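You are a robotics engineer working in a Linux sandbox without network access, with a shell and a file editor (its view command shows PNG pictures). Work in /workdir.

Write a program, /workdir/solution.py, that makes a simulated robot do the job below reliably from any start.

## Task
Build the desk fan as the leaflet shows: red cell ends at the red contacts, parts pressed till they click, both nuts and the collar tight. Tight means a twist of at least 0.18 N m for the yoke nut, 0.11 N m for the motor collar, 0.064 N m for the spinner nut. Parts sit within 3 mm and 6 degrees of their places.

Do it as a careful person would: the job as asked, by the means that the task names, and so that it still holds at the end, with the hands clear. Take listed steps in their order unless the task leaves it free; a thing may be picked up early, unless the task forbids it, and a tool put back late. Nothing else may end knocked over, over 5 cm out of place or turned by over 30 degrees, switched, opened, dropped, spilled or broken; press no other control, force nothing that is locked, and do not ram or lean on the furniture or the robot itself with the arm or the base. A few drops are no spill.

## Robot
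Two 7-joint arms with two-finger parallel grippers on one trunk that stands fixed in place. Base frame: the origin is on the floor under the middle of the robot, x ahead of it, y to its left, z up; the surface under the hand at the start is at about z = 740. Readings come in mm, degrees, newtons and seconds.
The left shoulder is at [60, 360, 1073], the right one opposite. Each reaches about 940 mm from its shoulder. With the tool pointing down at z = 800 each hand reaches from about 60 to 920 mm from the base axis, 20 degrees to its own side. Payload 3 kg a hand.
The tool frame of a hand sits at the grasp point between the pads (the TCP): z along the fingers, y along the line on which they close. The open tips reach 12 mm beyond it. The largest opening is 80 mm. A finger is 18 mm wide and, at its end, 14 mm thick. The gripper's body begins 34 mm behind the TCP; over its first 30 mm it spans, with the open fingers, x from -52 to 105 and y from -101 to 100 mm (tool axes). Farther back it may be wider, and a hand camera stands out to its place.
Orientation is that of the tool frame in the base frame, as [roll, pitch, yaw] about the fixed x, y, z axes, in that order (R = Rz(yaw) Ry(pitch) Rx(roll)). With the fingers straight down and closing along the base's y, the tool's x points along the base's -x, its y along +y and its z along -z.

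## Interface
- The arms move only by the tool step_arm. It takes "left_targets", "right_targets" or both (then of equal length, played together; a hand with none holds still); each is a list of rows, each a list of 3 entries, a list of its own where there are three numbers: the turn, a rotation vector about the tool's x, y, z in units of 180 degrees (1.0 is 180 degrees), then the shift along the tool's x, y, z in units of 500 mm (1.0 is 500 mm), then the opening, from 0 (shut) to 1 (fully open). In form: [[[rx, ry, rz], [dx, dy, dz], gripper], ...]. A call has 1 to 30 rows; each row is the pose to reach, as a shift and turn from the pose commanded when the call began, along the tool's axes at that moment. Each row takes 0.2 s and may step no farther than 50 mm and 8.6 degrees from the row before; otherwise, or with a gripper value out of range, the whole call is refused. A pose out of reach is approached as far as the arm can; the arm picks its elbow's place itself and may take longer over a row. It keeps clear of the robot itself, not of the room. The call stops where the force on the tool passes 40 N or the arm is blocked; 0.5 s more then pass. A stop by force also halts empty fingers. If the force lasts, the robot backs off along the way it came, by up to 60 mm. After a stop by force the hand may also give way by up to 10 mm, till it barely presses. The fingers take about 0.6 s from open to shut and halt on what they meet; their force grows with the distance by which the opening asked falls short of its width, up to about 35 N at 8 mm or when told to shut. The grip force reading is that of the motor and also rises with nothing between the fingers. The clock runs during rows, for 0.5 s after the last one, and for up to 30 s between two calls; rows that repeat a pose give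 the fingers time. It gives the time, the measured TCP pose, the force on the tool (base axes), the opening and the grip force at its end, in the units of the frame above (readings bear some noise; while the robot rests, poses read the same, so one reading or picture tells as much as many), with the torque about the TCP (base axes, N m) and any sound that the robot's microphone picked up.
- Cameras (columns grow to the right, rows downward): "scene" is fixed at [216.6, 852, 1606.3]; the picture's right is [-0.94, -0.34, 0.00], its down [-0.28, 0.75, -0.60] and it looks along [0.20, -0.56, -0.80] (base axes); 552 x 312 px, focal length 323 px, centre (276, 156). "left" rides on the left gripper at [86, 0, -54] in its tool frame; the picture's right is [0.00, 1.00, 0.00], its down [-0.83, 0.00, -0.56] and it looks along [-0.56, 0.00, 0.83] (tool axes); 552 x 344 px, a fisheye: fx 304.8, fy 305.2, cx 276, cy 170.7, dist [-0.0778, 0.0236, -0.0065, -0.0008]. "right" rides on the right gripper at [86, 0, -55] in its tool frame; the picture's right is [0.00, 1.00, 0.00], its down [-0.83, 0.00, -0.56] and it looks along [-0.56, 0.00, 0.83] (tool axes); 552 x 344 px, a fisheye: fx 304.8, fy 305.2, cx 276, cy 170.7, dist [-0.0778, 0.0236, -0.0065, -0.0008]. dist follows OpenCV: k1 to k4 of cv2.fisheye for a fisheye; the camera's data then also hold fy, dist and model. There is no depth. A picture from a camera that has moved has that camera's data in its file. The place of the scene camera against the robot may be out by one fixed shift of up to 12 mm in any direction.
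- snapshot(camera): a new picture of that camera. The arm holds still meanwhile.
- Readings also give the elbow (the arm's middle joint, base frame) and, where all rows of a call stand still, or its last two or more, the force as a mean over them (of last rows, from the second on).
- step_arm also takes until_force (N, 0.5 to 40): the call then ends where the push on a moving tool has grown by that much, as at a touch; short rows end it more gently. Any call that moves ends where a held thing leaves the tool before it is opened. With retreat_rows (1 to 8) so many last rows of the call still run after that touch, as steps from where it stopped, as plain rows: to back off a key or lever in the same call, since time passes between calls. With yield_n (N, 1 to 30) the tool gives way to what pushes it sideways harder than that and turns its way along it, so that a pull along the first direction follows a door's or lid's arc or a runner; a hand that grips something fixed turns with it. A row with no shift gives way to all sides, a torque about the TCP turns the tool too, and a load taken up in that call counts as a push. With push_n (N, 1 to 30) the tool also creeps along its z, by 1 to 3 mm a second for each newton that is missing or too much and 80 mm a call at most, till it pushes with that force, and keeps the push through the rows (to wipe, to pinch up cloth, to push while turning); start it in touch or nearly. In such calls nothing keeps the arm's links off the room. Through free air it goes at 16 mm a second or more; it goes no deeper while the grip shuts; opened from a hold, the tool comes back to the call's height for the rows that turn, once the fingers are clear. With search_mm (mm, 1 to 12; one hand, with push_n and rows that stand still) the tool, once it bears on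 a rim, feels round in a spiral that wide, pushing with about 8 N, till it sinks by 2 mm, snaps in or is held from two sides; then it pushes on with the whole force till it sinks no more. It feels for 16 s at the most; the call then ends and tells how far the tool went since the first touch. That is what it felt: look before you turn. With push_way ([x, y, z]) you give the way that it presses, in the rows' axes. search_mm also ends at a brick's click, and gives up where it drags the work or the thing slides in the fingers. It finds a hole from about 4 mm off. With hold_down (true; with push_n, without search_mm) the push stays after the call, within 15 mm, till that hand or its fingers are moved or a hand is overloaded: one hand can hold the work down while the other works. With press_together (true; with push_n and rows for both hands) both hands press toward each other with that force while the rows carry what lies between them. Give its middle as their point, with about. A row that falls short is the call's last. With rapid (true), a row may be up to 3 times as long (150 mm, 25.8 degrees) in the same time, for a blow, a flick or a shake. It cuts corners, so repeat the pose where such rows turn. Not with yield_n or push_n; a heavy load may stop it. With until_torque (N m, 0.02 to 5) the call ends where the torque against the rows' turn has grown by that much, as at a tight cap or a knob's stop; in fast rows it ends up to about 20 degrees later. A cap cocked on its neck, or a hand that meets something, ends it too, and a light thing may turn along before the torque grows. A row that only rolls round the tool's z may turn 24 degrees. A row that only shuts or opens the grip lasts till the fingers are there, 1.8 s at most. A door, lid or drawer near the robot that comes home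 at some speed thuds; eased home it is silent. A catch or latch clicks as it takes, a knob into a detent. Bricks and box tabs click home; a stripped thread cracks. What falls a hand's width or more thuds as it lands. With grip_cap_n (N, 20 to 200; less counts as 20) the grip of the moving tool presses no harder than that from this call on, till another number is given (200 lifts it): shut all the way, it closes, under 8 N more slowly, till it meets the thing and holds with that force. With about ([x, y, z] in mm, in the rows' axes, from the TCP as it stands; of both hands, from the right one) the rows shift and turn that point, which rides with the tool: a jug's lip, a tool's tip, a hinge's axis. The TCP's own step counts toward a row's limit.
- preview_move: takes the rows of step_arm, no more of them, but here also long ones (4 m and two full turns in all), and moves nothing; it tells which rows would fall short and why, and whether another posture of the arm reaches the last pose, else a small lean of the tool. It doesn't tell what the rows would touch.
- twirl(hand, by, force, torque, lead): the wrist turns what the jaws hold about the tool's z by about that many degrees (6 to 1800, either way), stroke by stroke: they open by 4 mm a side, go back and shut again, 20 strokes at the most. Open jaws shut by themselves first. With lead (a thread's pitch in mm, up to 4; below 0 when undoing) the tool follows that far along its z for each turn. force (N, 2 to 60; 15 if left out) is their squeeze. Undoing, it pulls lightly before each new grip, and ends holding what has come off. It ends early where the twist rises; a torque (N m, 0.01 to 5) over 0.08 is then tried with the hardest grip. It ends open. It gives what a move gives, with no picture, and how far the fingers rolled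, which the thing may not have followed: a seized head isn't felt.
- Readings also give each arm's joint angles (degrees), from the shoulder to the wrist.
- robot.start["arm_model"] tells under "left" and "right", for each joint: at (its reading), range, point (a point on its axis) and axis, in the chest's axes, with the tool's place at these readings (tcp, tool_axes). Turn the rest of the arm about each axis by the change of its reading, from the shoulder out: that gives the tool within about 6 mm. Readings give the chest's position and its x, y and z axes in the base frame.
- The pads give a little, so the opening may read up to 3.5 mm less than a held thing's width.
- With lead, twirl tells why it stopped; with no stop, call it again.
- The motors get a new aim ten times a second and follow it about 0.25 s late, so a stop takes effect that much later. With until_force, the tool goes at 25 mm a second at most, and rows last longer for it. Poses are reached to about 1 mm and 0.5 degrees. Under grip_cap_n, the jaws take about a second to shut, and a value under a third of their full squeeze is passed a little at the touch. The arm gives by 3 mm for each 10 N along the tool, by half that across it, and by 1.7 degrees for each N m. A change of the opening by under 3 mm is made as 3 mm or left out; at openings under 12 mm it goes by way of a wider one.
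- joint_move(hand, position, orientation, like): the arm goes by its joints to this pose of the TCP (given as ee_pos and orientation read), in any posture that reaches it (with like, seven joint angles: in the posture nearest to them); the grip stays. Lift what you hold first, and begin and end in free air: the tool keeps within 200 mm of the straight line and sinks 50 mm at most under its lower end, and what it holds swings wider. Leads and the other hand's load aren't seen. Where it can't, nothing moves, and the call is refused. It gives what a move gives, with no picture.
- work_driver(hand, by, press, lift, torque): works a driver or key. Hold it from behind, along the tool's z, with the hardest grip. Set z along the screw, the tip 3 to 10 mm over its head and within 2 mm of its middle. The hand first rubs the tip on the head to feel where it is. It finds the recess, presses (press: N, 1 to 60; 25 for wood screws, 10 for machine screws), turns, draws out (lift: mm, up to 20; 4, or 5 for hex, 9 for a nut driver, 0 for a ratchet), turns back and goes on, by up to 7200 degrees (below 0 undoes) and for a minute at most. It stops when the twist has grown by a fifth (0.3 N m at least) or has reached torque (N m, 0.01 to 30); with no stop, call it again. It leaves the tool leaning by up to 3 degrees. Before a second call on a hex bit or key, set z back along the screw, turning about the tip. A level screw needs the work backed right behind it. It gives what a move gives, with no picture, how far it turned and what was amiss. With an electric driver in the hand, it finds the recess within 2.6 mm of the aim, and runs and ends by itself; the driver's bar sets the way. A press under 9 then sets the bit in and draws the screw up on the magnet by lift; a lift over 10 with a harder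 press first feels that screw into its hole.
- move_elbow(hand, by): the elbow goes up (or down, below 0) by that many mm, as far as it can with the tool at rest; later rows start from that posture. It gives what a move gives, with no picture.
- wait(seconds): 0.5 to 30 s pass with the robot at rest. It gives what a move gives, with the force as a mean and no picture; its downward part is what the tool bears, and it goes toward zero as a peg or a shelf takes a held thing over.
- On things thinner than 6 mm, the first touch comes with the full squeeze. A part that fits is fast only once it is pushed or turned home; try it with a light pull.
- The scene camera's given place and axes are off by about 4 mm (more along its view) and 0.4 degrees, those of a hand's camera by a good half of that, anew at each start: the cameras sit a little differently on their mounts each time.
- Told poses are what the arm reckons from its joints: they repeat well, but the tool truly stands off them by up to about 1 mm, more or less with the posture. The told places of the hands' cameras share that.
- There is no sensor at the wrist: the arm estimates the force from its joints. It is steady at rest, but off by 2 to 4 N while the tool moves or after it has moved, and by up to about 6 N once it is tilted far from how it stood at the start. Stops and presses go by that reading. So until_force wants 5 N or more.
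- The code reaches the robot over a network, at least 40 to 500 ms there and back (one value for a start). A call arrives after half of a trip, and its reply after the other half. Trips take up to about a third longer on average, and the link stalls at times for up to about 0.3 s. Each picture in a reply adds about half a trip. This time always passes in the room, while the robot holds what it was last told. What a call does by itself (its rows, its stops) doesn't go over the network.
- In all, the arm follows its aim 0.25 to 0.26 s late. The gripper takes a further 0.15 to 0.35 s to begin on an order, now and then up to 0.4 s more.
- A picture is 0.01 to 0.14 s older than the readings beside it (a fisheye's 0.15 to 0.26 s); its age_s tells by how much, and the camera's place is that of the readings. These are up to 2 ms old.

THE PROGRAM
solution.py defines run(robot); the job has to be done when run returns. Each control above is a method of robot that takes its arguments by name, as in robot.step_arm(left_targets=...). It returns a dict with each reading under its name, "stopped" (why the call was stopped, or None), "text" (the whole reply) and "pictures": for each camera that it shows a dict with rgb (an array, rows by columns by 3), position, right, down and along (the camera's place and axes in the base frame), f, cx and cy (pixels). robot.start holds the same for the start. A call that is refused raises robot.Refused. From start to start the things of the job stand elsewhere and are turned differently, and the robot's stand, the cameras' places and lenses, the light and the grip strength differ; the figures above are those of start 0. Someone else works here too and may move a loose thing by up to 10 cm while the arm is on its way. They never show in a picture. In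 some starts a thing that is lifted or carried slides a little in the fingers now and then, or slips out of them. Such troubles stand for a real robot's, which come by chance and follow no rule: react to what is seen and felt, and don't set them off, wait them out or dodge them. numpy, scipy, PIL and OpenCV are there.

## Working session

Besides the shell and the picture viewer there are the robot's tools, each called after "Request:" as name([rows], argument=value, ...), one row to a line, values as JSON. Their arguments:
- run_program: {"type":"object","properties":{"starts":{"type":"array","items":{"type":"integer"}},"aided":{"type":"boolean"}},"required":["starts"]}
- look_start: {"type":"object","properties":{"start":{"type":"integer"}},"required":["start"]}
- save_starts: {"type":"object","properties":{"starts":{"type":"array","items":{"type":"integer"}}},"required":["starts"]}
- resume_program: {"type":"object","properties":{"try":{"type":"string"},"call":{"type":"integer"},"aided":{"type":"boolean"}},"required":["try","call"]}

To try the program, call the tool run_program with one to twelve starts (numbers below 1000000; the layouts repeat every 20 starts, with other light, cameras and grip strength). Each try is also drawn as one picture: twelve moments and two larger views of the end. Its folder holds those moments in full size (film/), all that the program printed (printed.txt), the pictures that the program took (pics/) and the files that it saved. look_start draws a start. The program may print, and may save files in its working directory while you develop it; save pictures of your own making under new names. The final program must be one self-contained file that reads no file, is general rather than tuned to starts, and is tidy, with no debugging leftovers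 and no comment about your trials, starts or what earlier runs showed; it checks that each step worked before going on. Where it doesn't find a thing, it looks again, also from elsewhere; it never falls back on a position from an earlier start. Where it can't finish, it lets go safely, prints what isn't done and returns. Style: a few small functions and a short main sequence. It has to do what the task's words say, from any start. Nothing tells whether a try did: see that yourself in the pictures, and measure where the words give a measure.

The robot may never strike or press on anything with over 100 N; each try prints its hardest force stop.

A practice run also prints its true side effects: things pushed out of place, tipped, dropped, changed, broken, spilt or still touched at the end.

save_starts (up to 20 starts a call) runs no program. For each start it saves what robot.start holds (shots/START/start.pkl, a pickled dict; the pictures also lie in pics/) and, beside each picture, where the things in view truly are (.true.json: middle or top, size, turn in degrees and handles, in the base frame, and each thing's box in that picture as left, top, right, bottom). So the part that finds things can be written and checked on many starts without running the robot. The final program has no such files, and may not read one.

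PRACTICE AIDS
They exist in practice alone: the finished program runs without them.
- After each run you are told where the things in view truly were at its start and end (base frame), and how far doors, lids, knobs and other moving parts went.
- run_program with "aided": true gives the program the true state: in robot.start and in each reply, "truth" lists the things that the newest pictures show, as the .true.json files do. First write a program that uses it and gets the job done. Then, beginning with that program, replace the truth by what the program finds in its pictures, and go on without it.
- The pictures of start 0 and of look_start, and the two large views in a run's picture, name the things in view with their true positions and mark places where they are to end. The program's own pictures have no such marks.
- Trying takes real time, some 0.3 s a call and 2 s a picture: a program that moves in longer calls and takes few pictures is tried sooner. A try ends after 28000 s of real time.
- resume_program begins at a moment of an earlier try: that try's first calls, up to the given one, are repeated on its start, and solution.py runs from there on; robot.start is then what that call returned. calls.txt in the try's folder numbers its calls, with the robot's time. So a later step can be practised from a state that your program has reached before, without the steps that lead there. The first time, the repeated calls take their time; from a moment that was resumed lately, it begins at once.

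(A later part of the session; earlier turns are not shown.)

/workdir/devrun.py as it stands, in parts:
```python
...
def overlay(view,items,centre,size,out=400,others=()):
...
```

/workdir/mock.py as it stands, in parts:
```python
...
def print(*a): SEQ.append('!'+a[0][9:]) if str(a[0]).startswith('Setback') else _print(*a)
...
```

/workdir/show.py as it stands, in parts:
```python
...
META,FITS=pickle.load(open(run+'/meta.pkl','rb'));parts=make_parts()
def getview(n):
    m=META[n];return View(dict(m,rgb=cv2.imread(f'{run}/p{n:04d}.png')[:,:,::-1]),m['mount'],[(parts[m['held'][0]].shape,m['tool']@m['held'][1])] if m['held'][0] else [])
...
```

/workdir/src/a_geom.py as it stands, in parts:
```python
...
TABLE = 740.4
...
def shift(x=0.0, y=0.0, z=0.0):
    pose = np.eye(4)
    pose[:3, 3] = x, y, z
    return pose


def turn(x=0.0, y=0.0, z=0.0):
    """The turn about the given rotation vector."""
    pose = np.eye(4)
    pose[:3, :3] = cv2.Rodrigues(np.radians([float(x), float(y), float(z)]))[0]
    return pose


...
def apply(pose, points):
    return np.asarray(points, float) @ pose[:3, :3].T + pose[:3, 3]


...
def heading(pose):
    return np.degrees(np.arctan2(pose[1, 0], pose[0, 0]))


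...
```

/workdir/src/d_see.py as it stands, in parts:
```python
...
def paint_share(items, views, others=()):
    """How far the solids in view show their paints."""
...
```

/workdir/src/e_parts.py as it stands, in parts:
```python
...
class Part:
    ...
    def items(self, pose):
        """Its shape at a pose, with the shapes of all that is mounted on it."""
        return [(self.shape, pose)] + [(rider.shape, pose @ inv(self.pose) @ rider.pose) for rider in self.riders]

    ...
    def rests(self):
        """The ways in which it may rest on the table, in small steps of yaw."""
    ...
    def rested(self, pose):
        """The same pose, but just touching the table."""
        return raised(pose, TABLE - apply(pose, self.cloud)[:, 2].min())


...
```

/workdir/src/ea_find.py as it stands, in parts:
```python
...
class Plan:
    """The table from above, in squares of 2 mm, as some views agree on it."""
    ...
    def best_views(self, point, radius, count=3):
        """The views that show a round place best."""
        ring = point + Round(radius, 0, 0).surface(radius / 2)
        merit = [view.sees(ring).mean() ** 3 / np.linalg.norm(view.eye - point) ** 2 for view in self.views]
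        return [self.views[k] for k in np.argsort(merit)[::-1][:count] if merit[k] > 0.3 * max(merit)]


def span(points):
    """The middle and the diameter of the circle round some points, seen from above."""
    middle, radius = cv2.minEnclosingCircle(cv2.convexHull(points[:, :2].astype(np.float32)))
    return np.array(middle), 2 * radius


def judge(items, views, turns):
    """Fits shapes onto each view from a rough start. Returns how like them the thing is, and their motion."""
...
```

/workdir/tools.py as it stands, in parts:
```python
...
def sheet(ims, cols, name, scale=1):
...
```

```bash
cd /workdir; cat src/g_work.py src/h_job.py src/z_main.py; cat full.py mk.sh
```

```text
# ---------------------------------------------------------------- looking

def measure(bench, part, views, freedom, least=0.0, starts=(), paints=False, reaches=(10, 6, 4, 3, 2), **options):
    """Corrects a part's pose from pictures, beginning at that pose and at other starts.

    The best fit counts; it has to show at least so much of the part's edges, or of its edges and paints."""
    others = [thing.item for thing in bench.things([part, *part.riders]) if apart(thing.pose, part.pose) < 250]
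    fits = []
    for start in (part.pose, *starts):
        motion, share = fit(part.items(start), views, freedom, others, reaches=reaches, **options)
        fits.append((share * (paint_share(part.items(motion @ start), views, others) if paints else 1), motion @ start))
    score, pose = max(fits, key=lambda entry: entry[0])
    check(score >= least, f"the {part.name} is not where it should be")
    part.move_to(pose)
    return score


def on_table(part, spread, lift=0.0):
    """The freedom of a part that slides and turns on the table. With lift, several views also tell its height."""
    return spread, spread, lift, 0, 0, spread * (len(part.rests()) > 1)


def viewpoints(bench, hand, target, distance, yaws):
    """Tool poses from which a hand's camera looks at a point."""
    cloud = bench.cloud()
    for yaw in yaws:
        for tilt in (10, 25, -10, 40):
            tool = turn(z=hand.chain.bearing(shift(*target)) - hand.chain.sense * yaw) @ turn(y=tilt) @ DOWN
            tool = shift(*(target - apply(tool, CAMERA + distance * GAZE))) @ tool
            if bench.can_stand(hand, raised(tool, -25), 80, cloud):
                yield tool
                break


def look_round(bench, hands, target, distance, count):
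    """Pictures of a point from several sides, by the first of the hands that can take enough."""
    yaws = (0, 90, -90, 170, 45, -45) if count > 2 else (60, -40, 0, 120, -90)
    choices = [(hand, list(islice(viewpoints(bench, hand, target, far, yaws), count))) for far in (distance, distance + 50) for hand in hands]
    hand, tools = max(choices, key=lambda choice: min(len(choice[1]), 2 + count // 4))
    check(tools, "there is no room to look")
    views = []
    for tool in sorted(tools, key=lambda tool: hand.chain.posture(tool)[6]):
        bench.travel(hand, tool, 80)
        views.append(hand.look())
    return views


def survey(bench):
    """Looks over the whole table, each time from other places, and finds the foot and all loose things."""
    aside, views = np.array([(0, 0), (-35, 45), (20, -40)][bench.surveys % 3]), []
    bench.surveys += 1
    for hand, rows in ((bench.right, (-260, 0)), (bench.left, (250, 520))):
        for y, way in zip(rows, (1, -1)):
            for x, tilt in ((370, 30), (520, 25), (670, 18))[::way]:
                tool = shift(*(x, y) + aside, HIGH) @ turn(y=tilt) @ DOWN
                if hand.chain.slack(hand.chain.posture(tool)) > 3:
                    bench.travel(hand, tool, 80)
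                    views.append(hand.look())
    plan = Plan(views)
    bench.leaflet.pose = find_leaflet(plan)
    plan.area = plan.bound(bench.leaflet.pose)
    bench.spots = plan.grid[::12, ::12][ndimage.binary_erosion(plan.area, iterations=30)[::12, ::12]][:, :2]
    found = identify([part for part in bench.parts if part not in bench.foot.riders], plan)
    for part, pose in found.items():
        part.move_to(pose)
    cells = [pose for part, pose in found.items() if part.beds]
    if len(cells) == 2 and apart(*cells) < 50:
        bench.tray.pose = shift(*(cells[0] + cells[1])[:2, 3] / 2, TABLE) @ turn(z=heading(cells[0]))


def all_rests(part):
    """All ways in which a part may rest where it is."""
    middle = span(apply(part.pose, part.cloud))[0]
    return [shift(*(middle - span(apply(rest, part.cloud))[0])) @ rest for rest in part.rests()]


def calibrate(bench, hand, part):
    """Finds how a hand's camera sits on its mount, from a part seen from all sides and from the fingers."""
    check(part.pose is not None, f"the {part.name} was not found")
    views = look_round(bench, [hand], part.pose[:3, 3] + 15 * UP, 190, 4)
    loose = 2.5, 2.5, 2.5, 0.3, 0.3, 0.3
    measure(bench, part, views, on_table(part, 5), mount_freedom=loose, reaches=(16, 12, 8))
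    measure(bench, part, views[::2], on_table(part, 3), starts=all_rests(part), paints=True)
    measure(bench, part, views, on_table(part, 3), 0.7, mount_freedom=loose, reaches=(8, 6, 4, 3, 2, 2))
    hand.mount_error = inv(views[0].told) @ views[0].pose


def inspect(bench, part):
    """Looks closely at a loose part, to be sure that it is there and how it lies."""
    check(part.pose is not None, f"the {part.name} was not found")
    views = look_round(bench, bench.hands, apply(part.pose, part.cloud).mean(0), 130 + np.ptp(part.cloud, axis=0).max() / 2, 3 if part.lying else 2)
    measure(bench, part, views, on_table(part, 5), 0.3, all_rests(part), paints=True, reaches=(14, 9, 5, 3, 2))
    measure(bench, part, views, on_table(part, 1, 0.5), reaches=(4, 3, 2))


def follow_foot(bench, views, turned=0.0):
    """Finds the foot with all that is on it again, after it may have slid a little or turned clockwise."""
    starts = [bench.foot.pose @ turn(z=-angle) for angle in np.arange(6, turned + 3, 6)]
    measure(bench, bench.foot, views, on_table(bench.foot, 3, 0.5 * (len(views) > 1)), 0.4, starts, reaches=(12, 8, 5, 3, 2))


# ---------------------------------------------------------------- taking and putting down

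def pick(bench, part, move):
    hand, grip = move.hand, inv(part.pose) @ move.pick
    bench.travel(hand, raised(move.pick, 55), move.width + 2 * GAP)
    from_above = hand.look()
    measure(bench, part, [from_above], on_table(part, 2), 0.25, paints=True)
    tool = part.pose @ grip
    hand.approach(tool)
    check(apart(hand.pose, tool) < 2.5, f"the fingers met something on their way to the {part.name}")
    measure(bench, part, [from_above, hand.look()], on_table(part, 1, 0.5), reaches=(5, 3, 2))
    hand.grip(0)
    check(abs(hand.width - move.width + 0.8) < 2.6 and hand.width > 1, f"the fingers missed the {part.name}")
    measure(bench, part, [hand.look()], on_table(part, 1), reaches=(6, 4, 3, 2))
    hand.held, hand.hold, hand.held_width = part, inv(hand.pose) @ part.pose, hand.width
    hand.way_back = move._replace(place=hand.pose, result=part.pose, home=False)
    hand.rise(30)


def release(hand):
    hand.held = None
    hand.go(hand.eased())
    hand.grip(max(hand.width + 7, 14))
    hand.rise(40)


def put_down(bench, move):
    hand, part = move.hand, move.hand.held
    bench.travel(hand, raised(move.place, 25))
    hand.approach(move.place)
    part.pose = move.result
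    release(hand)


def fetch(bench, part):
    """Takes a part with the left hand as it is needed, if need be by way of other places on the table."""
    for _ in range(5):
        inspect(bench, part)
        move = next(filter(None, (bench.plan(part, part.pose, detours) for detours in range(3))), None)
        check(move, f"there is no way to grip the {part.name}")
        pick(bench, part, move)
        if move.home:
            return move
        put_down(bench, move)
    raise Trouble(f"the {part.name} would not stand up")


# ---------------------------------------------------------------- mounting

def line_up(bench, part, move):
    """Brings the held part over its seat. Returns the tool pose at which it is home."""
    hand, seat, views = move.hand, inv(part.onto.pose) @ move.result, []
    for height in (65, 15):
        bench.travel(hand, raised(move.place, part.entry + height))
        views.append(hand.look())
    part.pose = hand.pose @ hand.hold
    measure(bench, part, views[1:], (0.1, 0.2, 0.5, 0.1, 0.25, 0.1), 0.3, pivot=hand.pose)
    hand.hold = inv(hand.pose) @ part.pose
    measure(bench, bench.foot, views, (0.5, 0.5, 0.2, 0, 0, 0.1), 0.15, reaches=(5, 3, 2))
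    goal = part.onto.pose @ seat @ inv(hand.hold)
    hand.approach(raised(goal, part.entry + 2))
    return goal


def sink(hand, goal, within):
    """Lowers the held part until it is within some height of its seat; on a rim it feels for the hole."""
    gap = lambda: hand.pose[2, 3] - goal[2, 3]
    hand.lower(raised(goal, -3), 7)
    for _ in range(4):
        before = gap()
        if gap() > within:
            hand.push(10)
        if before - gap() < 0.8:
            break
    if gap() > within:
        hand.push(12, search_mm=4)
    check(gap() <= within, f"the {hand.held.name} does not go in")


def press(hand):
    """Pushes harder and harder until there is a click."""
    for force in (12, 18, 24, 30):
        if not hand.clicks:
            hand.push(force)


def set_in(bench, part, move):
    """Sets the held part on its seat, or on the start of its thread, and presses it home if the fingers can."""
    hand = move.hand
    goal = line_up(bench, part, move)
    hand.clicks = 0
    if part.short:
        hand.lower(goal, 7)
        check(hand.pose[2, 3] - goal[2, 3] < 3, f"the {part.name} does not go in")
    elif part.thread:
        sink(hand, raised(goal, part.thread.length), 2.5)
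    else:
        sink(hand, goal, 3.5 if part.clicks else 2)
        if part.clicks:
            press(hand)
    log('  gap', part.name, hand.pose[2, 3] - goal[2, 3], (hand.pose - goal)[:2, 3], hand.force, hand.clicks)
    part.pose = raised(goal @ hand.hold, -part.short)
    bench.foot.riders.append(part)
    release(hand)
    part.fast = hand.clicks > 0


def press_with_tips(bench, part):
    """Presses a part home with the shut fingers."""
    hand, cloud = bench.left, bench.cloud([part])
    spot = shift(*part.home[:2, 3], apply(part.pose, part.cloud)[:, 2].max() + 12)
    tools = [spot @ turn(z=heading(part.pose) + yaw) @ turn(y=tilt) @ DOWN for tilt in TILTS[:3] for yaw in ANY_YAW]
    tools.sort(key=lambda tool: hand.chain.strain(tool) + 3 * angle_between(tool, upright(tool)) + angle_between(tool, hand.pose) / 10)
    tool = next((tool for tool in tools if bench.can_stand(hand, tool, 0, cloud)), None)
    check(tool is not None, f"there is no room to press the {part.name}")
    bench.travel(hand, raised(tool, part.short + 15), 0)
    hand.clicks = 0
    hand.lower(raised(tool, -2), 7)
    check(hand.pose[2, 3] - tool[2, 3] < part.short + 5, f"the {part.name} lies askew")
    press(hand)
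    log('  tips', part.name, hand.pose[2, 3] - tool[2, 3], hand.force, hand.clicks)
    part.fast = hand.clicks > 0 or bench.setbacks > 1 and hand.pose[2, 3] - tool[2, 3] < 1
    hand.rise(50)
    check(part.fast, f"the {part.name} did not click")


def stroke_window(bench, hand, part):
    """The tool pose and the angle of the longest stroke for which there is room round a nut."""
    point, width, _ = part.grips[0]
    cloud, angles = bench.cloud([part]), np.arange(0, 360, 2)
    tools = [part.home @ shift(*point) @ DOWN @ turn(z=angle) for angle in angles]
    free = np.array([comes_down(raised(tool, -1.5), width + 9, cloud) for tool in tools])
    for stroke in (70, 46, 26, 22):
        room_for = ndimage.minimum_filter1d(free, stroke // 2 + 4, mode="wrap")
        middles = [tools[k] for k in np.flatnonzero(room_for & np.roll(room_for, 1) | room_for & (stroke < 26))]
        middles = [tool for tool in middles if hand.chain.strain(tool) < np.inf]
        for middle in sorted(middles, key=hand.chain.strain):
            ends = [middle @ turn(z=side * stroke / 2) for side in SIDES]
            if all(bench.can_stand(hand, end, width + 9, cloud) for end in ends):
                return ends[0], stroke
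    raise Trouble(f"there is no room to turn the {part.name}")


def look_at_nut(bench, hand, part, turned):
    """Lifts the hand off a nut and follows the foot. Returns how far the nut is above its seat."""
    hand.rise(70, rest=2)
    view = hand.look()
    follow_foot(bench, [view], turned)
    measure(bench, part, [view], (0, 0, 2, 0, 0, 0), reaches=(6, 4, 3, 2))
    return part.pose[2, 3] - part.home[2, 3]


def tighten(bench, part):
    """Turns a nut down in strokes. The hand pushes as it turns, which holds the foot against the twist."""
    hand, thread, width = bench.left, part.thread, part.grips[0][1]
    opening, readings, twists, start = width + 9, [], [0.0], None
    for count in range(1, 200):
        if start is None:
            start, angle = stroke_window(bench, hand, part)
            bench.travel(hand, raised(start, 70), opening)
            check(hand.approach(start), f"the fingers met something on their way to the {part.name}")
        firm = twists[-1] > 0.14
        turned = min(angle, 26) if firm else angle
        hand.play([hand.aim] * (5 if firm else 3) + rolls(hand.aim, turned), 0, push_n=thread.push if firm else 6)
        check(abs(hand.width - width) < 4, f"the fingers missed the {part.name}")
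        readings.append(hand.torque[2])
        twists.append(readings[-1] - np.median(readings))
        log('  stroke', count, angle, 'firm' * int(firm), 'Tz', readings[-1], twists[-1], 'z', hand.pose[2, 3] - start[2, 3], hand.force, hand.width)
        eased = hand.eased()
        if twists[-1] <= 0.14 and count % 6:
            back = rolls(eased, -turned)
            hand.play([eased] * 2 + back + between(back[-1], start), [0] + [opening] * (len(back) + 1 + len(between(back[-1], start))))
            continue
        hand.play([eased] * 2, [0, opening])
        height, start = look_at_nut(bench, hand, part, turned if twists[-1] > 0.14 else 0), None
        log('  height', height); truth(part.name, 'foot')
        if min(twists[-3:-1]) > 0.14 and min(twists[-2:]) > thread.twist + 0.12:
            part.fast = True
            return check(height < 2, f"the {part.name} is tight too early")
        check(count * angle < 1.5 * thread.turns * 360 + 200, f"the {part.name} does not get tight")


def confirm(bench, part):
    """Looks at the fan as it is now, to follow the foot and to see that the new part is in its place."""
    top = max(apply(thing.pose, thing.cloud)[:, 2].max() for thing in (bench.foot, *bench.foot.riders))
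    views = look_round(bench, [bench.left], np.r_[bench.foot.pose[:2, 3], top - 25], 185, 2)
    follow_foot(bench, views)
    measure(bench, part, views, (0.5, 0.5, 1, 0, 0, 1.0 * (part.spins != ANY_YAW)), paints=True, reaches=(5, 3, 2))
    log('  seat', part.name, (inv(part.onto.pose) @ part.pose)[:3, 3], (inv(part.home) @ part.pose)[:3, 3], round(wrap(heading(inv(part.home) @ part.pose), 180), 1))


def mount(bench, part):
    if part not in bench.foot.riders:
        set_in(bench, part, fetch(bench, part))
    if part.thread and not part.fast:
        tighten(bench, part)
    if part.clicks and not part.fast:
        press_with_tips(bench, part)
    confirm(bench, part)


# ---------------------------------------------------------------- the job

def let_go(bench):
    """Puts back what a hand holds, and lifts the hands off the work."""
    for hand in bench.hands:
        hand.aim = hand.eased() if hand.force[2] < 4 else hand.aim
        if hand.held:
            hand.grip(0)
            hand.rise(45)
            put_down(bench, hand.way_back)
        elif hand not in bench.parked:
            release(hand)


def insist(bench, step, *things):
    """Does a step. After a setback it lets go, looks over the table anew and tries again."""
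    for bench.setbacks in range(7):
        try:
            if bench.setbacks:
                let_go(bench)
                survey(bench)
            return step(bench, *things)
        except (Trouble, bench.left.robot.Refused) as trouble:
            print(f"Setback: {trouble}")
    raise Trouble("too many setbacks")


def find_all(bench):
    if not bench.setbacks:
        survey(bench)
    missing = [part.name for part in bench.parts if part.pose is None]
    check(not missing or bench.setbacks > 1, f"not found: {', '.join(missing)}")


def run(robot):
    bench = Bench(robot)
    to_do = bench.parts[1:]
    try:
        insist(bench, find_all)
        insist(bench, calibrate, bench.right, bench.parts[-2])
        insist(bench, calibrate, bench.left, bench.foot)
        insist(bench, find_all)
        while to_do:
            insist(bench, mount, to_do[0])
            to_do.pop(0)
    except Trouble:
        print("Not done:", ", ".join(part.name for part in to_do))
    for step in (let_go, lambda bench: bench.park(bench.left)):
        with suppress(Trouble, robot.Refused):
            step(bench)
def run(robot):
    b=begin(robot,STATE)
    try:
        if not STATE:
            insist(b,find_all);insist(b,calibrate,b.right,b.parts[-2]);insist(b,calibrate,b.left,b.foot);insist(b,find_all)
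        for part in b.parts[1:]:
            if part not in b.foot.riders or (part.thread or part.clicks) and not part.fast: insist(b,mount,part)
        save_state(b,'done');b.park(b.left)
    except Exception: log(traceback.format_exc())
    finish()
#!/bin/bash
# mk.sh main.py [state.pkl]
export LC_ALL=C; cd /workdir; cat src/[a-y]*_*.py devbench.py devrun.py $1 > solution.py
if [ -n "$2" ]; then echo "STATE='$(base64 -w0 $2)'" >> solution.py; else echo "STATE=None" >> solution.py; fi
python3 -m py_compile solution.py
```

```bash
cd /workdir; cat devbench.py devrun.py; cat mock.py; cat mockall.sh lg.sh dt.sh tr.py show.py det2.py tri.py; ls runs | tail -20; ls runs/032_start46 | head -40
```

```text
# dev only: truth -> poses
TRUTH={'desk fan foot':'foot','steel weight':'weight','teal yoke':'yoke','teal rotor':'rotor','green cell':'cell','control board':'board','foot cover':'cover','teal button':'button','speed knob':'knob','yoke nut':'yoke nut','fan drum':'drum','pivot cap':'cap','fan motor':'motor','motor collar':'collar','spinner nut':'spinner nut','fan guard':'guard','hub cap':'badge'}
def truth_poses(part,t):
    c=t['centre'];H=part.cloud[:,2].max()
    if part.name=='cell': return [shift(*c)@turn(z=t['yaw'])@turn(x=-90)]
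    if part.lying and t['tilt']>45:
        off=0 if part.name=='board' else 90
        return [part.rested(shift(*c)@turn(z=t['yaw']+off+k)@turn(x=s*part.lying[0])@shift(z=-H/2)) for s,k in (((1,0),(-1,0)) if part.name=='board' else ((1,0),))]
    return [shift(c[0],c[1],TABLE)@turn(z=t['yaw']+(90 if part.name=='cap' else 0))]
def set_truth(bench,things):
    for name in set(t['name'] for t in things):
        ts=[t for t in things if t['name']==name];ps=[p for p in bench.parts if p.name==TRUTH.get(name,'badge')]
        for p,t in zip(ps,ts): p.pose=truth_poses(p,t)[0]

# ================= dev harness
import pickle,os,time,traceback
np.set_printoptions(precision=1,suppress=True,linewidth=200)
LOG=open('log.txt','w',buffering=1)
DETAIL=open('detail.txt','w',buffering=1)
def log(*a): print(*[f'{x:.2f}' if isinstance(x,float) else x for x in a],file=LOG)
class Spy:
    def __init__(s,robot,n=0): s.r=robot;s.start=robot.start;s.Refused=robot.Refused;s.n=n;s.truth={};s.clock=0;s.note(robot.start);s.verbose=False
    def note(s,rep):
        s.fresh=rep.get('truth',[]);names=set(t['name'] for t in rep.get('truth',[]))
        for n in names: s.truth[n]=[t for t in rep['truth'] if t['name']==n]
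    def __getattr__(s,k):
        def f(**kw):
            rep=getattr(s.r,k)(**kw);s.n+=1;s.note(rep);s.clock=rep.get('clock',s.clock)
            extra={a:b for a,b in rep.items() if not a.startswith(('left_','right_','chest','left joints','right joints','stops so')) and a not in('text','pictures','truth','clock','arm_model','taken') and b is not None and not a.startswith('stopped in')}
            if 'stopped' in extra: extra['stopped']=extra['stopped'][11:].split('; the comm')[0].replace('the force on the tool changed by as much as was asked','touch')
            for sd in('left','right'):
                if (sd+'_targets' in kw or kw.get('hand')==sd) and sd+'_ee_pos' in rep:
                    print(s.n,s.clock,k,sd[0],len(kw.get(sd+'_targets',[])),{a:b for a,b in kw.items() if 'targets' not in a and a not in('push_way','hand','like','position','orientation')} or '',rep[sd+'_ee_pos'],rep[sd+'_orientation'],'F',rep[sd+'_ft_force'],'T',rep[sd+'_torque'],'w',rep[sd+'_gripper_width'],rep[sd+'_gripper_force'],extra or '',file=DETAIL)
            if extra.get('stopped','').endswith('touch') and len(extra)==1: extra=None
            if extra: log('   #',s.n,k,extra)
            return rep
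        return f
def overlay(view,items,centre,size,out=400,others=()):
    c=view.project(np.array(centre,float));h=size/2*305/np.linalg.norm(view.eye-centre);s=out/(2*h)
    M=np.array([[s,0,out/2-s*c[0]],[0,s,out/2-s*c[1]]])
    im=cv2.warpAffine(view.rgb,M,(out,out),flags=cv2.INTER_CUBIC).clip(0,255).astype(np.uint8)
    for k,(shape,pose) in enumerate(items):
        P,_=visible_edges(shape,pose,view,[it for j,it in enumerate(items) if j!=k]+list(others))
        for u in (view.project(apply(pose,P))*s+M[:,2]):
            cv2.circle(im,(int(round(u[0])),int(round(u[1]))),1,[(255,0,255),(255,255,0),(0,255,255)][k%3],-1)
    return im
_fit=fit;FITS=[]
_look=Hand.look
def look(self):
    p=self.listen(self.robot.snapshot(camera=self.side))['pictures'][self.side];p=dict(p,tool=self.pose,width=self.width)
    v=View(p,self.mount_error,self.load());v.n=SPY.n;v.meta={k:x for k,x in p.items() if k!='rgb'};v.meta['mount']=self.mount_error;v.meta['side']=self.side
    v.meta['parts']=[(q.name,q.pose,q in BENCH.foot.riders) for q in BENCH.parts];v.meta['held']=(self.held and BENCH.parts.index(self.held),self.hold)
    v.meta['truth']=SPY.fresh
    META[SPY.n]=v.meta;cv2.imwrite(f'p{SPY.n:04d}.png',p['rgb'][:,:,::-1])
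    return v
Hand.look=look;META={}
_measure=measure
def measure(bench,part,views,freedom,*a,**o):
    import sys
    who=sys._getframe(1).f_code.co_name;b=part.pose;t=time.time()
    least=a[0] if a else o.pop('least',0);keep=[(p,p.pose) for p in (part,*part.riders)]
    sh=_measure(bench,part,views,freedom,0,*a[1:],**o);d=part.pose
    pv=o.get('pivot');pv=shift(*b[:3,3]) if pv is None else pv;m=inv(pv)@d@inv(b)@pv
    log('  fit',who,views[0].n,part.name,len(part.riders) or '','share',float(sh),'moved',m[:3,3],rotvec(m),f'z{part.rested(d)[2,3]-d[2,3]:+.1f}' if freedom[2] and who in('pick','inspect','follow_foot','line_up') and part is not bench.left.held else '',f'{time.time()-t:.0f}s' if time.time()-t>3 else '',err(part,views[-1]))
    for v in views: FITS.append((v.n,[(bench.parts.index(p),p.pose) for p in (part,*part.riders)],sh))
    if sh<least:
        for p,q in keep: p.pose=q
        raise Trouble(f"the {part.name} is not where it should be")
    return sh
def centre(part,pose=None):
    c=(part.cloud.min(0)+part.cloud.max(0))/2;return apply(part.pose if pose is None else pose,c)
def err(part,view):
    ts=[t for t in view.meta['truth'] if TRUTH.get(t['name'])==part.name]
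    if not ts: return ''
    c=centre(part);t=min(ts,key=lambda t:np.linalg.norm(c-t['centre']))
    return f"err {c-t['centre']}"+(f" y{wrap(heading(part.pose)-t['yaw'],90):.1f}" if part.spins!=ANY_YAW else '')+(f" tilt{t['tilt']}" if t['tilt'] else '')
_print=print
def print(*a,**k):
    if not k: log('!!',*a)
    _print(*a,**k)
_fetch,_pick,_mount=fetch,pick,mount
def pick(b,part,move,*a):
    tl=lambda T:round(np.degrees(np.arcsin(T[2,0])))
    log(' pick',part.name,move.hand.side,'tilt',tl(move.pick),tl(move.place),'home' if move.home else move.place[:2,3]);_pick(b,part,move,*a);log('   width',move.hand.width)
def mount(b,part):
    save_state(b,'before '+part.name)
    try: _mount(b,part)
    except Trouble: log(traceback.format_exc().splitlines()[-7:-1:2] if 0 else '');raise
HK=('aim','opening','mount_error','hold','held_width','clicks','pose','joints','width','force','torque')
def save_state(bench,name):
    ix=lambda p:p and bench.parts.index(p)
    st=dict(n=SPY.n,start={k:v for k,v in START.items() if k!='pictures'},parts=[p.pose for p in bench.parts],fast=[p.fast for p in bench.parts],riders=[ix(p) for p in bench.foot.riders],fix=[f.pose for f in bench.fixtures],spots=bench.spots,
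      surveys=bench.surveys,hands=[({k:getattr(h,k) for k in HK},ix(h.held),h in bench.parked) for h in bench.hands])
    pickle.dump(st,open(f'state{SPY.n}.pkl','wb'));log('== state',name,'call',SPY.n,'t',float(SPY.clock))
    pickle.dump((META,FITS),open('meta.pkl','wb'))
def restore(b,st):
    for p,a in zip(b.parts,st['parts']): p.pose=a
    for p,a in zip(b.parts,st['fast']): p.fast=a
    b.foot.riders=[b.parts[k] for k in st['riders']]
    for f,a in zip(b.fixtures,st['fix']): f.pose=a
    b.spots,b.surveys=st['spots'],st['surveys']
    for h,(d,held,parked) in zip(b.hands,st['hands']):
        h.__dict__.update(d);h.held=held and b.parts[held]
        if parked: b.parked.add(h)
def begin(robot,state=None):
    global SPY,BENCH,START
    st=state and pickle.loads(__import__('base64').b64decode(state))
    SPY=Spy(robot,st['n'] if st else 0)
    if st: SPY.start=st['start']
    START=SPY.start;BENCH=b=Bench(SPY)
    if st: restore(b,st)
    return b
def finish():
    pickle.dump((META,FITS),open('meta.pkl','wb'));log('end call',SPY.n,'t',float(SPY.clock))
def tell(hand,goal,what=''):
    e=(hand.pose-goal)[:3,3];log('  ',what,'off',e,'rot',rotvec(hand.pose@inv(goal)),'F',hand.force,'T',np.round(hand.torque*100),'w',hand.width)

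def truth(*names):
    log('   truth',[(TRUTH.get(n,n),t['centre'],t['yaw'],t['tilt']) for n,ts in SPY.truth.items() if TRUTH.get(n) in names for t in ts])
# mock.py STARTS : the whole job on an ideal kinematic robot (planner and logic test)
exec(open("dev.py").read())
exec(open('devbench.py').read())
import time,json,traceback,os
V=os.environ.get('V')
def log(*a):
    if V: print(*a)
def truth(*a): pass
class Mock:
    class Refused(Exception): pass
    def __init__(s,n):
        s.start=load(n);s.st={k:v for k,v in s.start.items() if k!='pictures'};s.clock=0;s.n=0;s.turned=0;s.swings=0;s.short=[]
    def attach(s,b): s.b=b;s.aim={h.side:h.pose for h in b.hands};s.j={h.side:h.joints for h in b.hands};s.want=30
    def reply(s,h,w=None,**k):
        T=s.aim[h.side];s.n+=1
        s.st.update({h.side+'_ee_pos':T[:3,3],h.side+'_orientation':Rotation.from_matrix(T[:3,:3]).as_euler('xyz',degrees=True),h.side+'_joint angles':s.j[h.side]})
        if w is not None: s.st[h.side+'_gripper_width']=w if w>0 else s.want
        return dict(s.st,stopped=None,**k)
    def step_arm(s,**k):
        h=s.b.left if 'left_targets' in k else s.b.right;rows=k[h.side+'_targets'];A=s.aim[h.side];prev=A;assert 1<=len(rows)<=30
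        for r,d,w in rows:
            T=A@shift(*np.array(d)*500)@turn(*np.array(r)*180);rv=rotvec(inv(prev)@T);assert 0<=w<=1
            assert apart(T,prev)<=50 and (np.linalg.norm(rv)<=8.6 or np.linalg.norm(rv[:2])<.01 and apart(T,prev)<.01 and abs(rv[2])<=24),(apart(T,prev),rv)
            j=h.chain.solve(T,s.j[h.side]);prev=T
            if j is None: s.short.append(T[:3,3].round())
            else: s.j[h.side]=j
        s.aim[h.side]=T;s.clock+=.2*len(rows)+.8
        if 'push_n' in k: s.turned+=max(0,rotvec(inv(A)@T)[2])
        s.st['left_torque']=[0,0,.5*('push_n' in k and s.turned>400)]
        return s.reply(h,w*80,heard='snap' if 'push_n' in k else None)
    def joint_move(s,hand,position,orientation,like):
        h=getattr(s.b,hand);T=shift(*position);T[:3,:3]=Rotation.from_euler('xyz',orientation,degrees=True).as_matrix();s.aim[hand]=T;s.j[hand]=np.array(like);s.clock+=5;s.swings+=1
        return s.reply(h)
Hand.look=lambda s:None
def measure(bench,part,*a,**k):
    if k.get('pivot') is None and not part.riders and part in bench.foot.riders: part.pose=raised(part.pose,part.home[2,3]-part.pose[2,3])
    return 1
def calibrate(bench,hand,part): look_round(bench, [hand], part.pose[:3, 3] + 15 * UP, 190, 4)
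def survey(b):
    if b.spots is None:
        th={}
        for c in('left','right','scene'):
            for t in json.load(open(f'shots/{S}/pics/000_{c}.true.json'))['things']: th[t['name'],tuple(t['centre'])]=t
        set_truth(b,[t for t in th.values() if t['name'] in TRUTH])
        L=[t for t in th.values() if t['name']=='leaflet']
        F=b.foot.pose
        b.leaflet.pose=(shift(*L[0]['centre'][:2],TABLE)@turn(z=L[0]['yaw']+90)@shift(-85) if L else shift(F[0,3]+160,F[1,3]+50,TABLE))@turn(y=30)
        x0=min(p.pose[0,3] for p in b.parts if p.pose is not None)+20
        g=np.stack(np.meshgrid(np.arange(x0,x0+560,24),np.arange(-380,700,24)),-1).reshape(-1,2);l=apply(turn(z=-heading(b.leaflet.pose)),np.c_[g,0*g[:,0]]-b.leaflet.pose[:3,3])
        b.spots=g[(l[:,0]<-66)|(abs(l[:,1])>280)]
        cells=[p.pose for p in b.parts if p.beds];b.tray.pose = shift(*(cells[0] + cells[1])[:2, 3] / 2, TABLE) @ turn(z=heading(cells[0]))
        for p in b.parts:
            if p.pose is None:
                p.pose=p.rests()[-1];far=cKDTree(b.cloud([p])[:,:2]).query(b.spots)[0]*(b.spots[:,1]<0);p.pose=shift(*b.spots[far.argmax()])@p.pose;OUT.append('?'+p.name)
_pick,_tighten,_win=pick,tighten,stroke_window
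def pick(b,part,m):
    tl=lambda T:round(np.degrees(np.arcsin(T[2,0])));R.want=m.width-.8
    SEQ.append(f'{m.hand.side[0]}{tl(m.pick)}'+(f'/{tl(m.place)}' if tl(m.pick)!=tl(m.place) else ''));_pick(b,part,m)
def tighten(b,p): R.turned=0;_tighten(b,p)
def stroke_window(*a):
    r=_win(*a)
    if f'w{r[1]}' not in SEQ: SEQ.append(f'w{r[1]}')
    return r
_print=print
def print(*a): SEQ.append('!'+a[0][9:]) if str(a[0]).startswith('Setback') else _print(*a)
for S in map(int,sys.argv[1:]):
    R=Mock(S);b=Bench(R);R.attach(b);OUT=[];SEQ=[];T0=time.time()
    try:
        insist(b,find_all);insist(b,calibrate,b.right,b.parts[-2]);insist(b,calibrate,b.left,b.foot)
        for p in b.parts[1:]:
            SEQ=[];t0=time.time()
            try: insist(b,mount,p)
            except Trouble:
                SEQ=['FAIL']+sorted(set(SEQ));p.pose=p.home
                if p not in b.foot.riders: b.foot.riders.append(p)
            if R.short: SEQ.append(f'short{R.short[0]}');R.short=[]
            if SEQ!=['l0'] or time.time()-t0>8: OUT.append(p.name+':'+'>'.join(SEQ)+(f'({time.time()-t0:.0f}s)' if time.time()-t0>8 else ''))
    except Exception: _print(traceback.format_exc().splitlines()[-5:],set(SEQ))
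    print(S,f'r{np.linalg.norm(b.foot.pose[:2,3]-[60,360]):.0f} t{R.clock:.0f} sw{R.swings} cpu{time.time()-T0:.0f}',' '.join(OUT))
(python3 mock.py 0 1 2 3 4 5 6 7 8 9 > v/m0.txt 2>&1 & python3 mock.py 10 11 12 13 14 15 16 17 18 19 > v/m1.txt 2>&1; wait); cat v/m0.txt v/m1.txt | cut -c1-600 | head -40
#!/bin/bash
# lg.sh run_start [grep pattern]
sed 's/ moved / /; s/share //; s/\[ */[/g; s/  */ /g; s/np.float64//g; s/-0\. /0 /g; s/-0\.\]/0]/g; s/ T \[[^]]*\]//; s/step_arm //; s/(left hand)//' runs/$(printf %03d $((10#${1%_*})))_start${1#*_}/log.txt | cut -c1-${W:-220} | grep -E "${2:-.}"
#!/bin/bash
# dt.sh RUN_START from to
awk -v a=$2 -v b=$3 '$1>=a && $1<=b' runs/$(printf %03d $((10#${1%_*})))_start${1#*_}/detail.txt | sed "s/step_arm //; s/ (left hand)//; s/, / /g; s/'until_force': /u/; s/'push_n': /p/; s/'stopped': //; s/'//g" | cut -c1-${W:-170}
# tr.py RUN_START from to names... : truth in the pictures, only changes
import pickle,sys,glob
r,s=sys.argv[1].split('_');M,F=pickle.load(open(f'runs/{int(r):03d}_start{s}/meta.pkl','rb'));last=None
for n in sorted(M):
    if int(sys.argv[2])<=n<=int(sys.argv[3]):
        L=[(t['name'].split()[-1],*[int(c) for c in t['centre']],int(t['yaw']),t['tilt']) for t in M[n]['truth'] if any(a in t['name'] for a in sys.argv[4:])]
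        if L and L!=last: print(n,*L);last=L
# show.py run n:size[:part] ... -> v/a.png ; overlays the fitted poses
from dev import *
import sys
run=glob.glob(f'runs/{int(sys.argv[1].split("_")[0]):03d}_start'+(sys.argv[1].split('_')[1] if '_' in sys.argv[1] else '*'))[0]
META,FITS=pickle.load(open(run+'/meta.pkl','rb'));parts=make_parts()
def getview(n):
    m=META[n];return View(dict(m,rgb=cv2.imread(f'{run}/p{n:04d}.png')[:,:,::-1]),m['mount'],[(parts[m['held'][0]].shape,m['tool']@m['held'][1])] if m['held'][0] else [])
if __name__=='__main__':
  ims=[]
  for a in sys.argv[2:]:
    a=a.split(':');n=int(a[0]);v=getview(n);m=META[n]
    if len(a)==1: ims.append(v.rgb.astype(np.uint8));continue
    it={k:P for nn,L,sh in FITS if nn==n for k,P in L}
    c=v.tool[:3,3]+v.tool[:3,2]*10
    if len(a)>2 and a[2] not in('','-'):
        k=[i for i,p in enumerate(parts) if p.name.startswith(a[2].rstrip('2'))][-1 if a[2][-1]=='2' else 0];P=it.get(k,m['parts'][k][1]);c=apply(P,parts[k].cloud.mean(0))
    ims.append(overlay(v,[] if a[-1]=='-' else [(parts[k].shape,P) for k,P in it.items()],c,float(a[1]),400))
  sheet(ims,min(4 if ims[0].shape[1]==400 else 3,len(ims)),'v/a.png')
# det2.py RUN_START first_view_index [part]: offline survey
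from show import *
import time
ns=sorted(META);i=int(sys.argv[2]);ns=[n for n in ns if n>=i and META[n]['tool'][2,3]>1040][:12];views=[getview(n) for n in ns]
t=time.time();plan=Plan(views);lf=find_leaflet(plan);plan.area=plan.bound(lf)
im=np.zeros(plan.grid.shape[:2]+(3,))
for p,c in ((MAT,(20,60,50)),(TEAL,(0,200,200)),(GREEN,(0,255,0)),(BLUE,(0,0,255)),(RED,(255,0,0)),(YELLOW,(255,255,0)),(ORANGE,(255,128,0)),(CREAM,(255,245,220)),(GREY,(128,128,128))): im+=plan.share(p)[...,None]*c
im[~plan.area]*=.5
if len(sys.argv)>3:
    part=[p for p in parts if p.name==sys.argv[3]][0]
    for s,P in recognise(part,plan,[]): print(round(s,2),P[:3,3],round(heading(P)))
    for pts in plan.patches(part.shape[0].paint): print('patch',span(pts))
    cv2.imwrite('v/a.png',cv2.resize(im.transpose(1,0,2)[::-1,::-1,::-1],None,fx=2,fy=2))
else:
    f=identify(parts,plan);print([(p.name,P[:2,3].round()) for p,P in f.items()],'missing',[p.name for p in parts if p not in f],time.time()-t)
# tri.py RUN_START part n n n ... : z-free fit
from show import *
name=sys.argv[2];k=[i for i,p in enumerate(parts) if p.name.startswith(name)][0];part=parts[k]
for grp in sys.argv[3:]:
    ns=[int(a) for a in grp.split(',')];vs=[getview(n) for n in ns]
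    P=[P for nn,L,sh in FITS if nn==ns[0] for kk,P in L if kk==k][-1]
    m,sh=fit([(part.shape,P)],vs,(3,3,3,0,0,0),reaches=(8,6,4,3,2,2))
    print(ns,(m@P)[:3,3].round(2),round(sh,2),[t['centre'] for t in META[ns[0]]['truth'] if name in t['name']])
028_start59
029_start41
029_start46
029_start50
029_start55
030_start55
031_start41
031_start42
031_start44
031_start46
031_start48
031_start50
031_start53
031_start55
032_start41
032_start42
032_start46
032_start50
032_start53
032_start55
calls.txt
detail.txt
film
film.png
log.txt
meta.pkl
p0003.png
p0005.png
p0007.png
p0009.png
p0011.png
p0013.png
p0016.png
p0018.png
p0020.png
p0022.png
p0024.png
p0026.png
p0032.png
p0034.png
p0036.png
p0038.png
p0040.png
p0042.png
p0045.png
p0047.png
p0049.png
p0051.png
p0053.png
p0055.png
p0060.png
p0062.png
p0064.png
p0066.png
p0070.png
p0072.png
p0074.png
p0076.png
p0083.png
p0085.png
```

```bash
cd /workdir; W=170 ./lg.sh 32_53 | grep -v stroke | grep -v height | grep -v truth | awk '/before drum/,/before collar/' | head -80; ls runs/032_start53/*.pkl
```

```text
== state before drum call 616 t 1167.40
 fit inspect 618 drum 0.71 [0.2 0.2 0 ] [0 0. -0.4] 5s err [0.2 -1.8 0.9] y0.4
 fit inspect 618 drum 0.85 [0.1 0. -1. ] [0 0. -0.2] z+1.0 err [0.3 -1.8 -0.1] y0.3
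 pick drum left tilt 0 0 home
 fit pick 622 drum 0.63 [-0.3 -0.3 0. ] [0 0. -0.1] err [0.1 -2.1 -0.1] y0.2
 fit pick 622 drum 0.65 [0.1 0 -0.1] [0 0. -0.1] z+1.1 err [0.1 -2.1 -0.2] y0.2
 fit pick 627 drum 0.60 [0.7 -0.2 0. ] [0 0. 0.6] err [0.8 -1.3 -1.2] y-0.3
 width 2.70
 fit line_up 632 drum 0.66 [-0.1 0.2 -0.4] [-0.1 0 -0.1] err [0.2 -1.8 -0.1] y-0.8 tilt1
 fit line_up 630 foot 9 0.68 [0.1 0.1 -0.1] [0. 0. 0] z+0.1 err [0.2 -1.8 0.3] y0.4
 gap drum 1.17 [0.2 -0.5] [0.6 -0.2 0.9] 0
 fit follow_foot 641 foot 10 0.81 [-0.1 -0.1 0.2] [0. 0. -0.1] z-0.1 err [0.1 -1.9 0.5] y0.3
 fit confirm 641 drum 0.89 [0.1 0. 0.2] [0. 0 0.] err [0.3 -1.8 -0.8] y-0.8
 seat drum [-0.1 0. 36.2] [-0.1 0. 0.2] 0.00
== state before cap call 643 t 1211.30
 fit inspect 645 cap 0.29 [-1. -2.9 0. ] [0 0 -0.8] 5s err [-1.1 3.1 4.5] y0.2 tilt90
!! Setback: the cap is not where it should be
== state before cap call 679 t 1274.40
 fit inspect 681 cap 0.68 [1. -1. 0] [0 0 1.1] 5s err [-0.9 -1. 0.6] y-0.2 tilt90
 fit inspect 681 cap 0.84 [0.1 -0.2 -0.9] [0 0 0.1] z+0.9 err [-0.8 -1.1 -0.3] y-0.1 tilt90
 pick cap left tilt -15 51 [442.1 -59.8]
 fit pick 687 cap 0.82 [0.4 0 0. ] [0. 0. 0.3] err [-0.4 -1.2 -0.3] y0.2 tilt90
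 fit pick 687 cap 0.74 [0.2 0.9 0.9] [0. 0 0.1] z+0.0 err [-0.2 -0.3 0.6] y0.3 tilt90
 fit pick 692 cap 0.63 [0.1 -0.4 0 ] [0. 0. 0.3] err [-1.2 -0.7 0.6] y-6.4 tilt90
 width 30.60
 fit inspect 701 cap 0.50 [-0.1 -1.1 0 ] [0 0. 1.1] 5s err [-1.1 -1.1 0.5] y-0.0
 fit inspect 701 cap 0.71 [0. -0.2 -1.1] [0. 0. -0.1] z+1.1 err [-1.1 -1.3 -0.6] y-0.1
 pick cap left tilt 0 0 home
 fit pick 707 cap 0.77 [0.3 -0.2 0. ] [0 0 0.] err [-0.9 -1.5 -0.6] y-0.1
 fit pick 707 cap 0.83 [-0.2 -0.2 -0.3] [0. 0. 0.] z+1.4 err [-1.1 -1.7 -0.8] y-0.0
 fit pick 712 cap 0.86 [-0.6 -0.1 0 ] [0 0. 0.1] err [-1.7 -1.7 -0.8] y0.1 tilt1
 width 30.60
 fit line_up 717 cap 0.69 [0 0.1 -0.2] [0 0 0.] err [1. -1.9 -0.7] y-0.4
 fit line_up 715 foot 10 0.65 [0.4 0. -0.2] [0. 0. -0.1] z+0.1 err [0.2 -1.8 0.3] y0.6
 # 720 {'stopped': 'row 1 : touch', 'heard': 'snap'}
 gap cap -0.55 [0.1 0 ] [3.9 0.7 2.3] 1
 fit follow_foot 726 foot 11 0.75 [0.5 1.4 0.2] [0 0. -1.2] z-0.2 err [-0.2 -1.5 0.6] y0.4
 fit confirm 726 cap 0.64 [-0.4 -0.3 -0.9] [0. 0 -0.6] err [0 -1.8 -0.7] y-0.3
 seat cap [-81.5 0. 84.6] [0. -0.5 -0.9] -0.60
== state before cap call 728 t 1387.20
 fit inspect 731 cap 0.77 [-2.6 -11.1 7.2] [6.7 126.1 126.2] err [-1.5 -0.8 0.6] y-0.1 tilt90
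 fit inspect 731 cap 0.88 [0 -0.1 -0.7] [0. 0. -0.1] z+0.7 err [-1.5 -0.9 -0.1] y-0.1 tilt90
 pick cap left tilt -30 48 [369.5 -136.4]
 fit pick 737 cap 0.79 [0.3 -0.9 0. ] [0. 0. 0.3] err [-1.3 -1.8 -0.1] y0.1 tilt90
 fit pick 737 cap 0.72 [0.2 0.7 0.4] [0. 0 0] z+0.3 err [-1. -1.1 0.3] y0.1 tilt90
 fit pick 742 cap 0.49 [0.1 0.8 0 ] [0 0 0] err [-0.9 -0.3 0.3] y-33.9 tilt90
 width 30.60
 fit inspect 751 cap 0.54 [-0.1 -0.9 0 ] [0 0. -0.1] err [-1.1 -0.9 0.5] y-0.3
 fit inspect 751 cap 0.64 [0.1 -0.1 -0.8] [0. 0. -0.1] z+0.8 err [-1. -0.9 -0.2] y-0.4
 pick cap left tilt 0 0 home
 fit pick 757 cap 0.87 [0 0. 0.] [0. 0 0.1] err [-1. -0.9 -0.2] y-0.3
 fit pick 757 cap 0.91 [0.2 0. 0. ] [0. 0. 0.1] z+0.7 err [-0.8 -0.9 -0.2] y-0.3
 fit pick 762 cap 0.75 [-0.6 -0.1 0 ] [0. 0 0.1] err [-1.5 -1. -0.2] y-0.1
 width 30.60
 fit line_up 767 cap 0.65 [0. 0.1 0.1] [0 0 0] err [0.1 -1.1 -0.6] y0.6
 fit line_up 765 foot 11 0.71 [0. -0.4 0. ] [0 0 0] z-0.2 err [-0.2 -1.8 0.6] y0.3
 # 770 {'stopped': 'row 1 : touch', 'heard': 'snap'}
 gap cap -0.08 [-0.4 0. ] [-1.8 1.7 0.2] 1
 fit follow_foot 776 foot 12 0.78 [-0.7 0.2 0. ] [0 0. 0.5] z-0.2 err [0. -1.6 0.6] y0.9
 fit confirm 776 cap 0.69 [0. -0.2 0.5] [0. 0. -0.5] err [0.2 -1.2 -0.3] y0.3
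 seat cap [82.1 0.2 86. ] [0.2 -0.1 0.5] -0.50
== state before motor call 778 t 1470.50
 fit inspect 780 motor 0.42 [0.3 -2. 0 ] [0 0. 0.] err [-0.6 -1.6 0.4] tilt90
 fit inspect 780 motor 0.61 [0.3 -0.2 -0.6] [0. 0 0.4] z+0.6 err [-0.3 -1.6 -0.2] tilt90
 pick motor left tilt -15 51 [445.5 -53.7]
 fit pick 786 motor 0.44 [-0.1 -0.3 0. ] [0. 0 0.5] err [-0.6 -1.7 -0.2] tilt90
 fit pick 786 motor 0.56 [0.7 0.1 0.6] [0. 0 0.4] z-0.0 err [0.1 -1.4 0.4] tilt90
 fit pick 791 motor 0.63 [-0.4 -0.2 0. ] [0. 0 0.4] err [-0.4 -1.4 0.4] tilt90
 width 30.90
 fit inspect 800 motor 0.36 [-1.3 -0.8 0. ] [0. 0 -137.3] err [-1.3 -0.8 0.9]
 fit inspect 800 motor 0.51 [-0.1 -0.1 -1.8] [0 0 0] z+1.8 err [-1.4 -0.8 -0.9]
 pick motor left tilt 0 0 home
 fit pick 806 motor 0.39 [0.2 0.1 0 ] [0 0 0] err [-1.1 -0.7 -0.9]
 fit pick 806 motor 0.49 [0.2 -0.1 -0.4] [0 0. 0] z+2.1 err [-0.9 -0.9 -1.2]
 fit pick 811 motor 0.48 [-0.1 -0.3 0 ] [0 0 0.] err [-1. -1.2 -1.2]
 width 30.90
 fit line_up 816 motor 0.52 [0 -0.1 -1.1] [0. -0.1 0. ] err [0.8 -1.2 -1.2]
 fit line_up 814 foot 12 0.71 [0.3 -0.1 -0.3] [0. 0. 0] z+0.0 err [0.3 -1.7 0.4] y0.9
 # 819 {'stopped': 'row 1 : touch', 'heard': 'snap'}
 gap motor 1.27 [0.7 -0.3] [1. -0.5 0.3] 1
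runs/032_start53/meta.pkl
runs/032_start53/state1090.pkl
runs/032_start53/state1120.pkl
runs/032_start53/state1169.pkl
runs/032_start53/state1207.pkl
runs/032_start53/state129.pkl
runs/032_start53/state161.pkl
runs/032_start53/state194.pkl
runs/032_start53/state221.pkl
runs/032_start53/state253.pkl
runs/032_start53/state281.pkl
runs/032_start53/state309.pkl
runs/032_start53/state337.pkl
runs/032_start53/state616.pkl
runs/032_start53/state643.pkl
runs/032_start53/state679.pkl
runs/032_start53/state728.pkl
runs/032_start53/state778.pkl
runs/032_start53/state78.pkl
runs/032_start53/state827.pkl
runs/032_start53/state914.pkl
runs/032_start53/state942.pkl
```

```bash
cd /workdir; python3 det2.py 32_46 0 motor; python3 tr.py 32_46 0 30 motor
```

```text
0.2 [ 445.09 -337.87  740.4 ] 0
0.14 [ 503.47 -218.08  756.39] -93
0.15 [ 205.2  -233.19  756.39] -100
0.22 [ 336.12 -183.29  740.4 ] 0
0.18 [524.64 -73.86 740.4 ] 0
0.22 [576.1   3.1 740.4] -11
0.11 [387.78 158.29 756.39] -163
0.15 [365.71 192.5  756.39] -156
0.12 [324.52 242.8  756.39] 38
0.21 [534.4 632.5 740.4] 0
0.2 [ 445.09 -337.87  740.4 ] 0
0.06 [ 404.46 -240.25  740.4 ] 0
0.14 [ 467.1  -236.16  756.39] 102
0.22 [ 336.12 -183.27  740.4 ] 0
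0.09 [ 168.88 -122.07  756.39] 94
0.18 [524.64 -73.86 740.4 ] 0
0.03 [245.43  -8.87 740.4 ] 0
0.22 [576.1   3.1 740.4] -11
0.12 [378.24 213.81 756.39] -44
0.21 [534.4 632.5 740.4] 0
patch (array([ 446.4, -336. ]), 35.06355667114258)
patch (array([ 621.88, -202.75]), 143.17135620117188)
patch (array([ 490.58, -225.19]), 52.512001037597656)
patch (array([ 200., -226.]), 40.19969940185547)
patch (array([ 337.38, -177.77]), 42.19980239868164)
patch (array([ 281.42, -164.79]), 19.65088653564453)
patch (array([ 262.43, -132.43]), 21.092790603637695)
patch (array([512.89, -72.  ]), 39.63801956176758)
patch (array([873.1, -20. ]), 154.2598876953125)
patch (array([580.,   5.]), 34.92869567871094)
patch (array([506.14, 187.38]), 141.14682006835938)
patch (array([376., 169.]), 46.861698150634766)
patch (array([354., 200.]), 52.15381622314453)
patch (array([329., 228.]), 44.94460678100586)
patch (array([292.44, 348.01]), 142.6935577392578)
patch (array([509., 375.]), 159.5244903564453)
patch (array([534., 637.]), 39.84991455078125)
3 ('motor', 500, -74, 756, -175, 90) ('collar', 488, -225, 750, 63, 0)[ WARN:0@4.610] global loadsave.cpp:1063 imwrite_ Unsupported depth image for selected encoder is fallbacked to CV_8U.
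```

```bash
cd /workdir; cat > /tmp/x.py <<'E'
import sys;sys.argv=['x','32_46']
sys.path.insert(0,'/workdir')
from show import *
ns=[n for n in sorted(META) if META[n]['tool'][2,3]>1040][:12];views=[getview(n) for n in ns]
plan=Plan(views);part=[p for p in parts if p.name=='motor'][0]
vs=plan.best_views(np.r_[512.9,-72,TABLE],25);ims=[]
P=part.rested(shift(500,-74,756)@turn(z=-175+90)@turn(x=90)@shift(z=-32.5))
P2=part.rested(shift(500,-74,756)@turn(z=-175-90)@turn(x=90)@shift(z=-32.5))
for v in vs:
    ims.append(overlay(v,[],np.r_[505,-74,756.],110,300))
    im=overlay(v,[(part.shape,P)],np.r_[505,-74,756.],110,300);ims.append(im)
print(judge(part.items(P),vs,1)[0],judge(part.items(P2),vs,1)[0],[paint_share(part.items(Q),vs[:2]) for Q in (P,P2)])
key=np.vstack([s.marks for s in part.shape[:2]])
st=[shift(*(np.array([512.9,-72])-span(apply(r,key))[0]))@r for r in part.rests()]
print([(round(heading(s)),round(paint_share(part.items(s),vs[:2]),2),round(judge(part.items(s),vs[:1],1)[0],2)) for s in st])
sheet(ims,6,'v/a.png')
E
python3 /tmp/x.py
```

```text
0.4562270322225759 0.11850058321932637 [np.float64(0.5309353479585343), np.float64(0.2569283171475708)]
[(0, np.float64(0.47), np.float64(0.22)), (0, np.float64(0.33), np.float64(0.09)), (15, np.float64(0.31), np.float64(0.11)), (30, np.float64(0.3), np.float64(0.13)), (45, np.float64(0.3), np.float64(0.1)), (60, np.float64(0.35), np.float64(0.11)), (75, np.float64(0.34), np.float64(0.09)), (90, np.float64(0.35), np.float64(0.13)), (105, np.float64(0.35), np.float64(0.12)), (120, np.float64(0.35), np.float64(0.15)), (135, np.float64(0.38), np.float64(0.14)), (150, np.float64(0.33), np.float64(0.1)), (165, np.float64(0.32), np.float64(0.1)), (180, np.float64(0.34), np.float64(0.1)), (-165, np.float64(0.34), np.float64(0.1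)), (-150, np.float64(0.34), np.float64(0.12)), (-135, np.float64(0.29), np.float64(0.11)), (-120, np.float64(0.29), np.float64(0.1)), (-105, np.float64(0.3), np.float64(0.1)), (-90, np.float64(0.34), np.float64(0.09)), (-75, np.float64(0.35), np.float64(0.17)), (-60, np.float64(0.32), np.float64(0.07)), (-45, np.float64(0.37), np.float64(0.08)), (-30, np.float64(0.37), np.float64(0.13)), (-15, np.float64(0.35), np.float64(0.14))]
```

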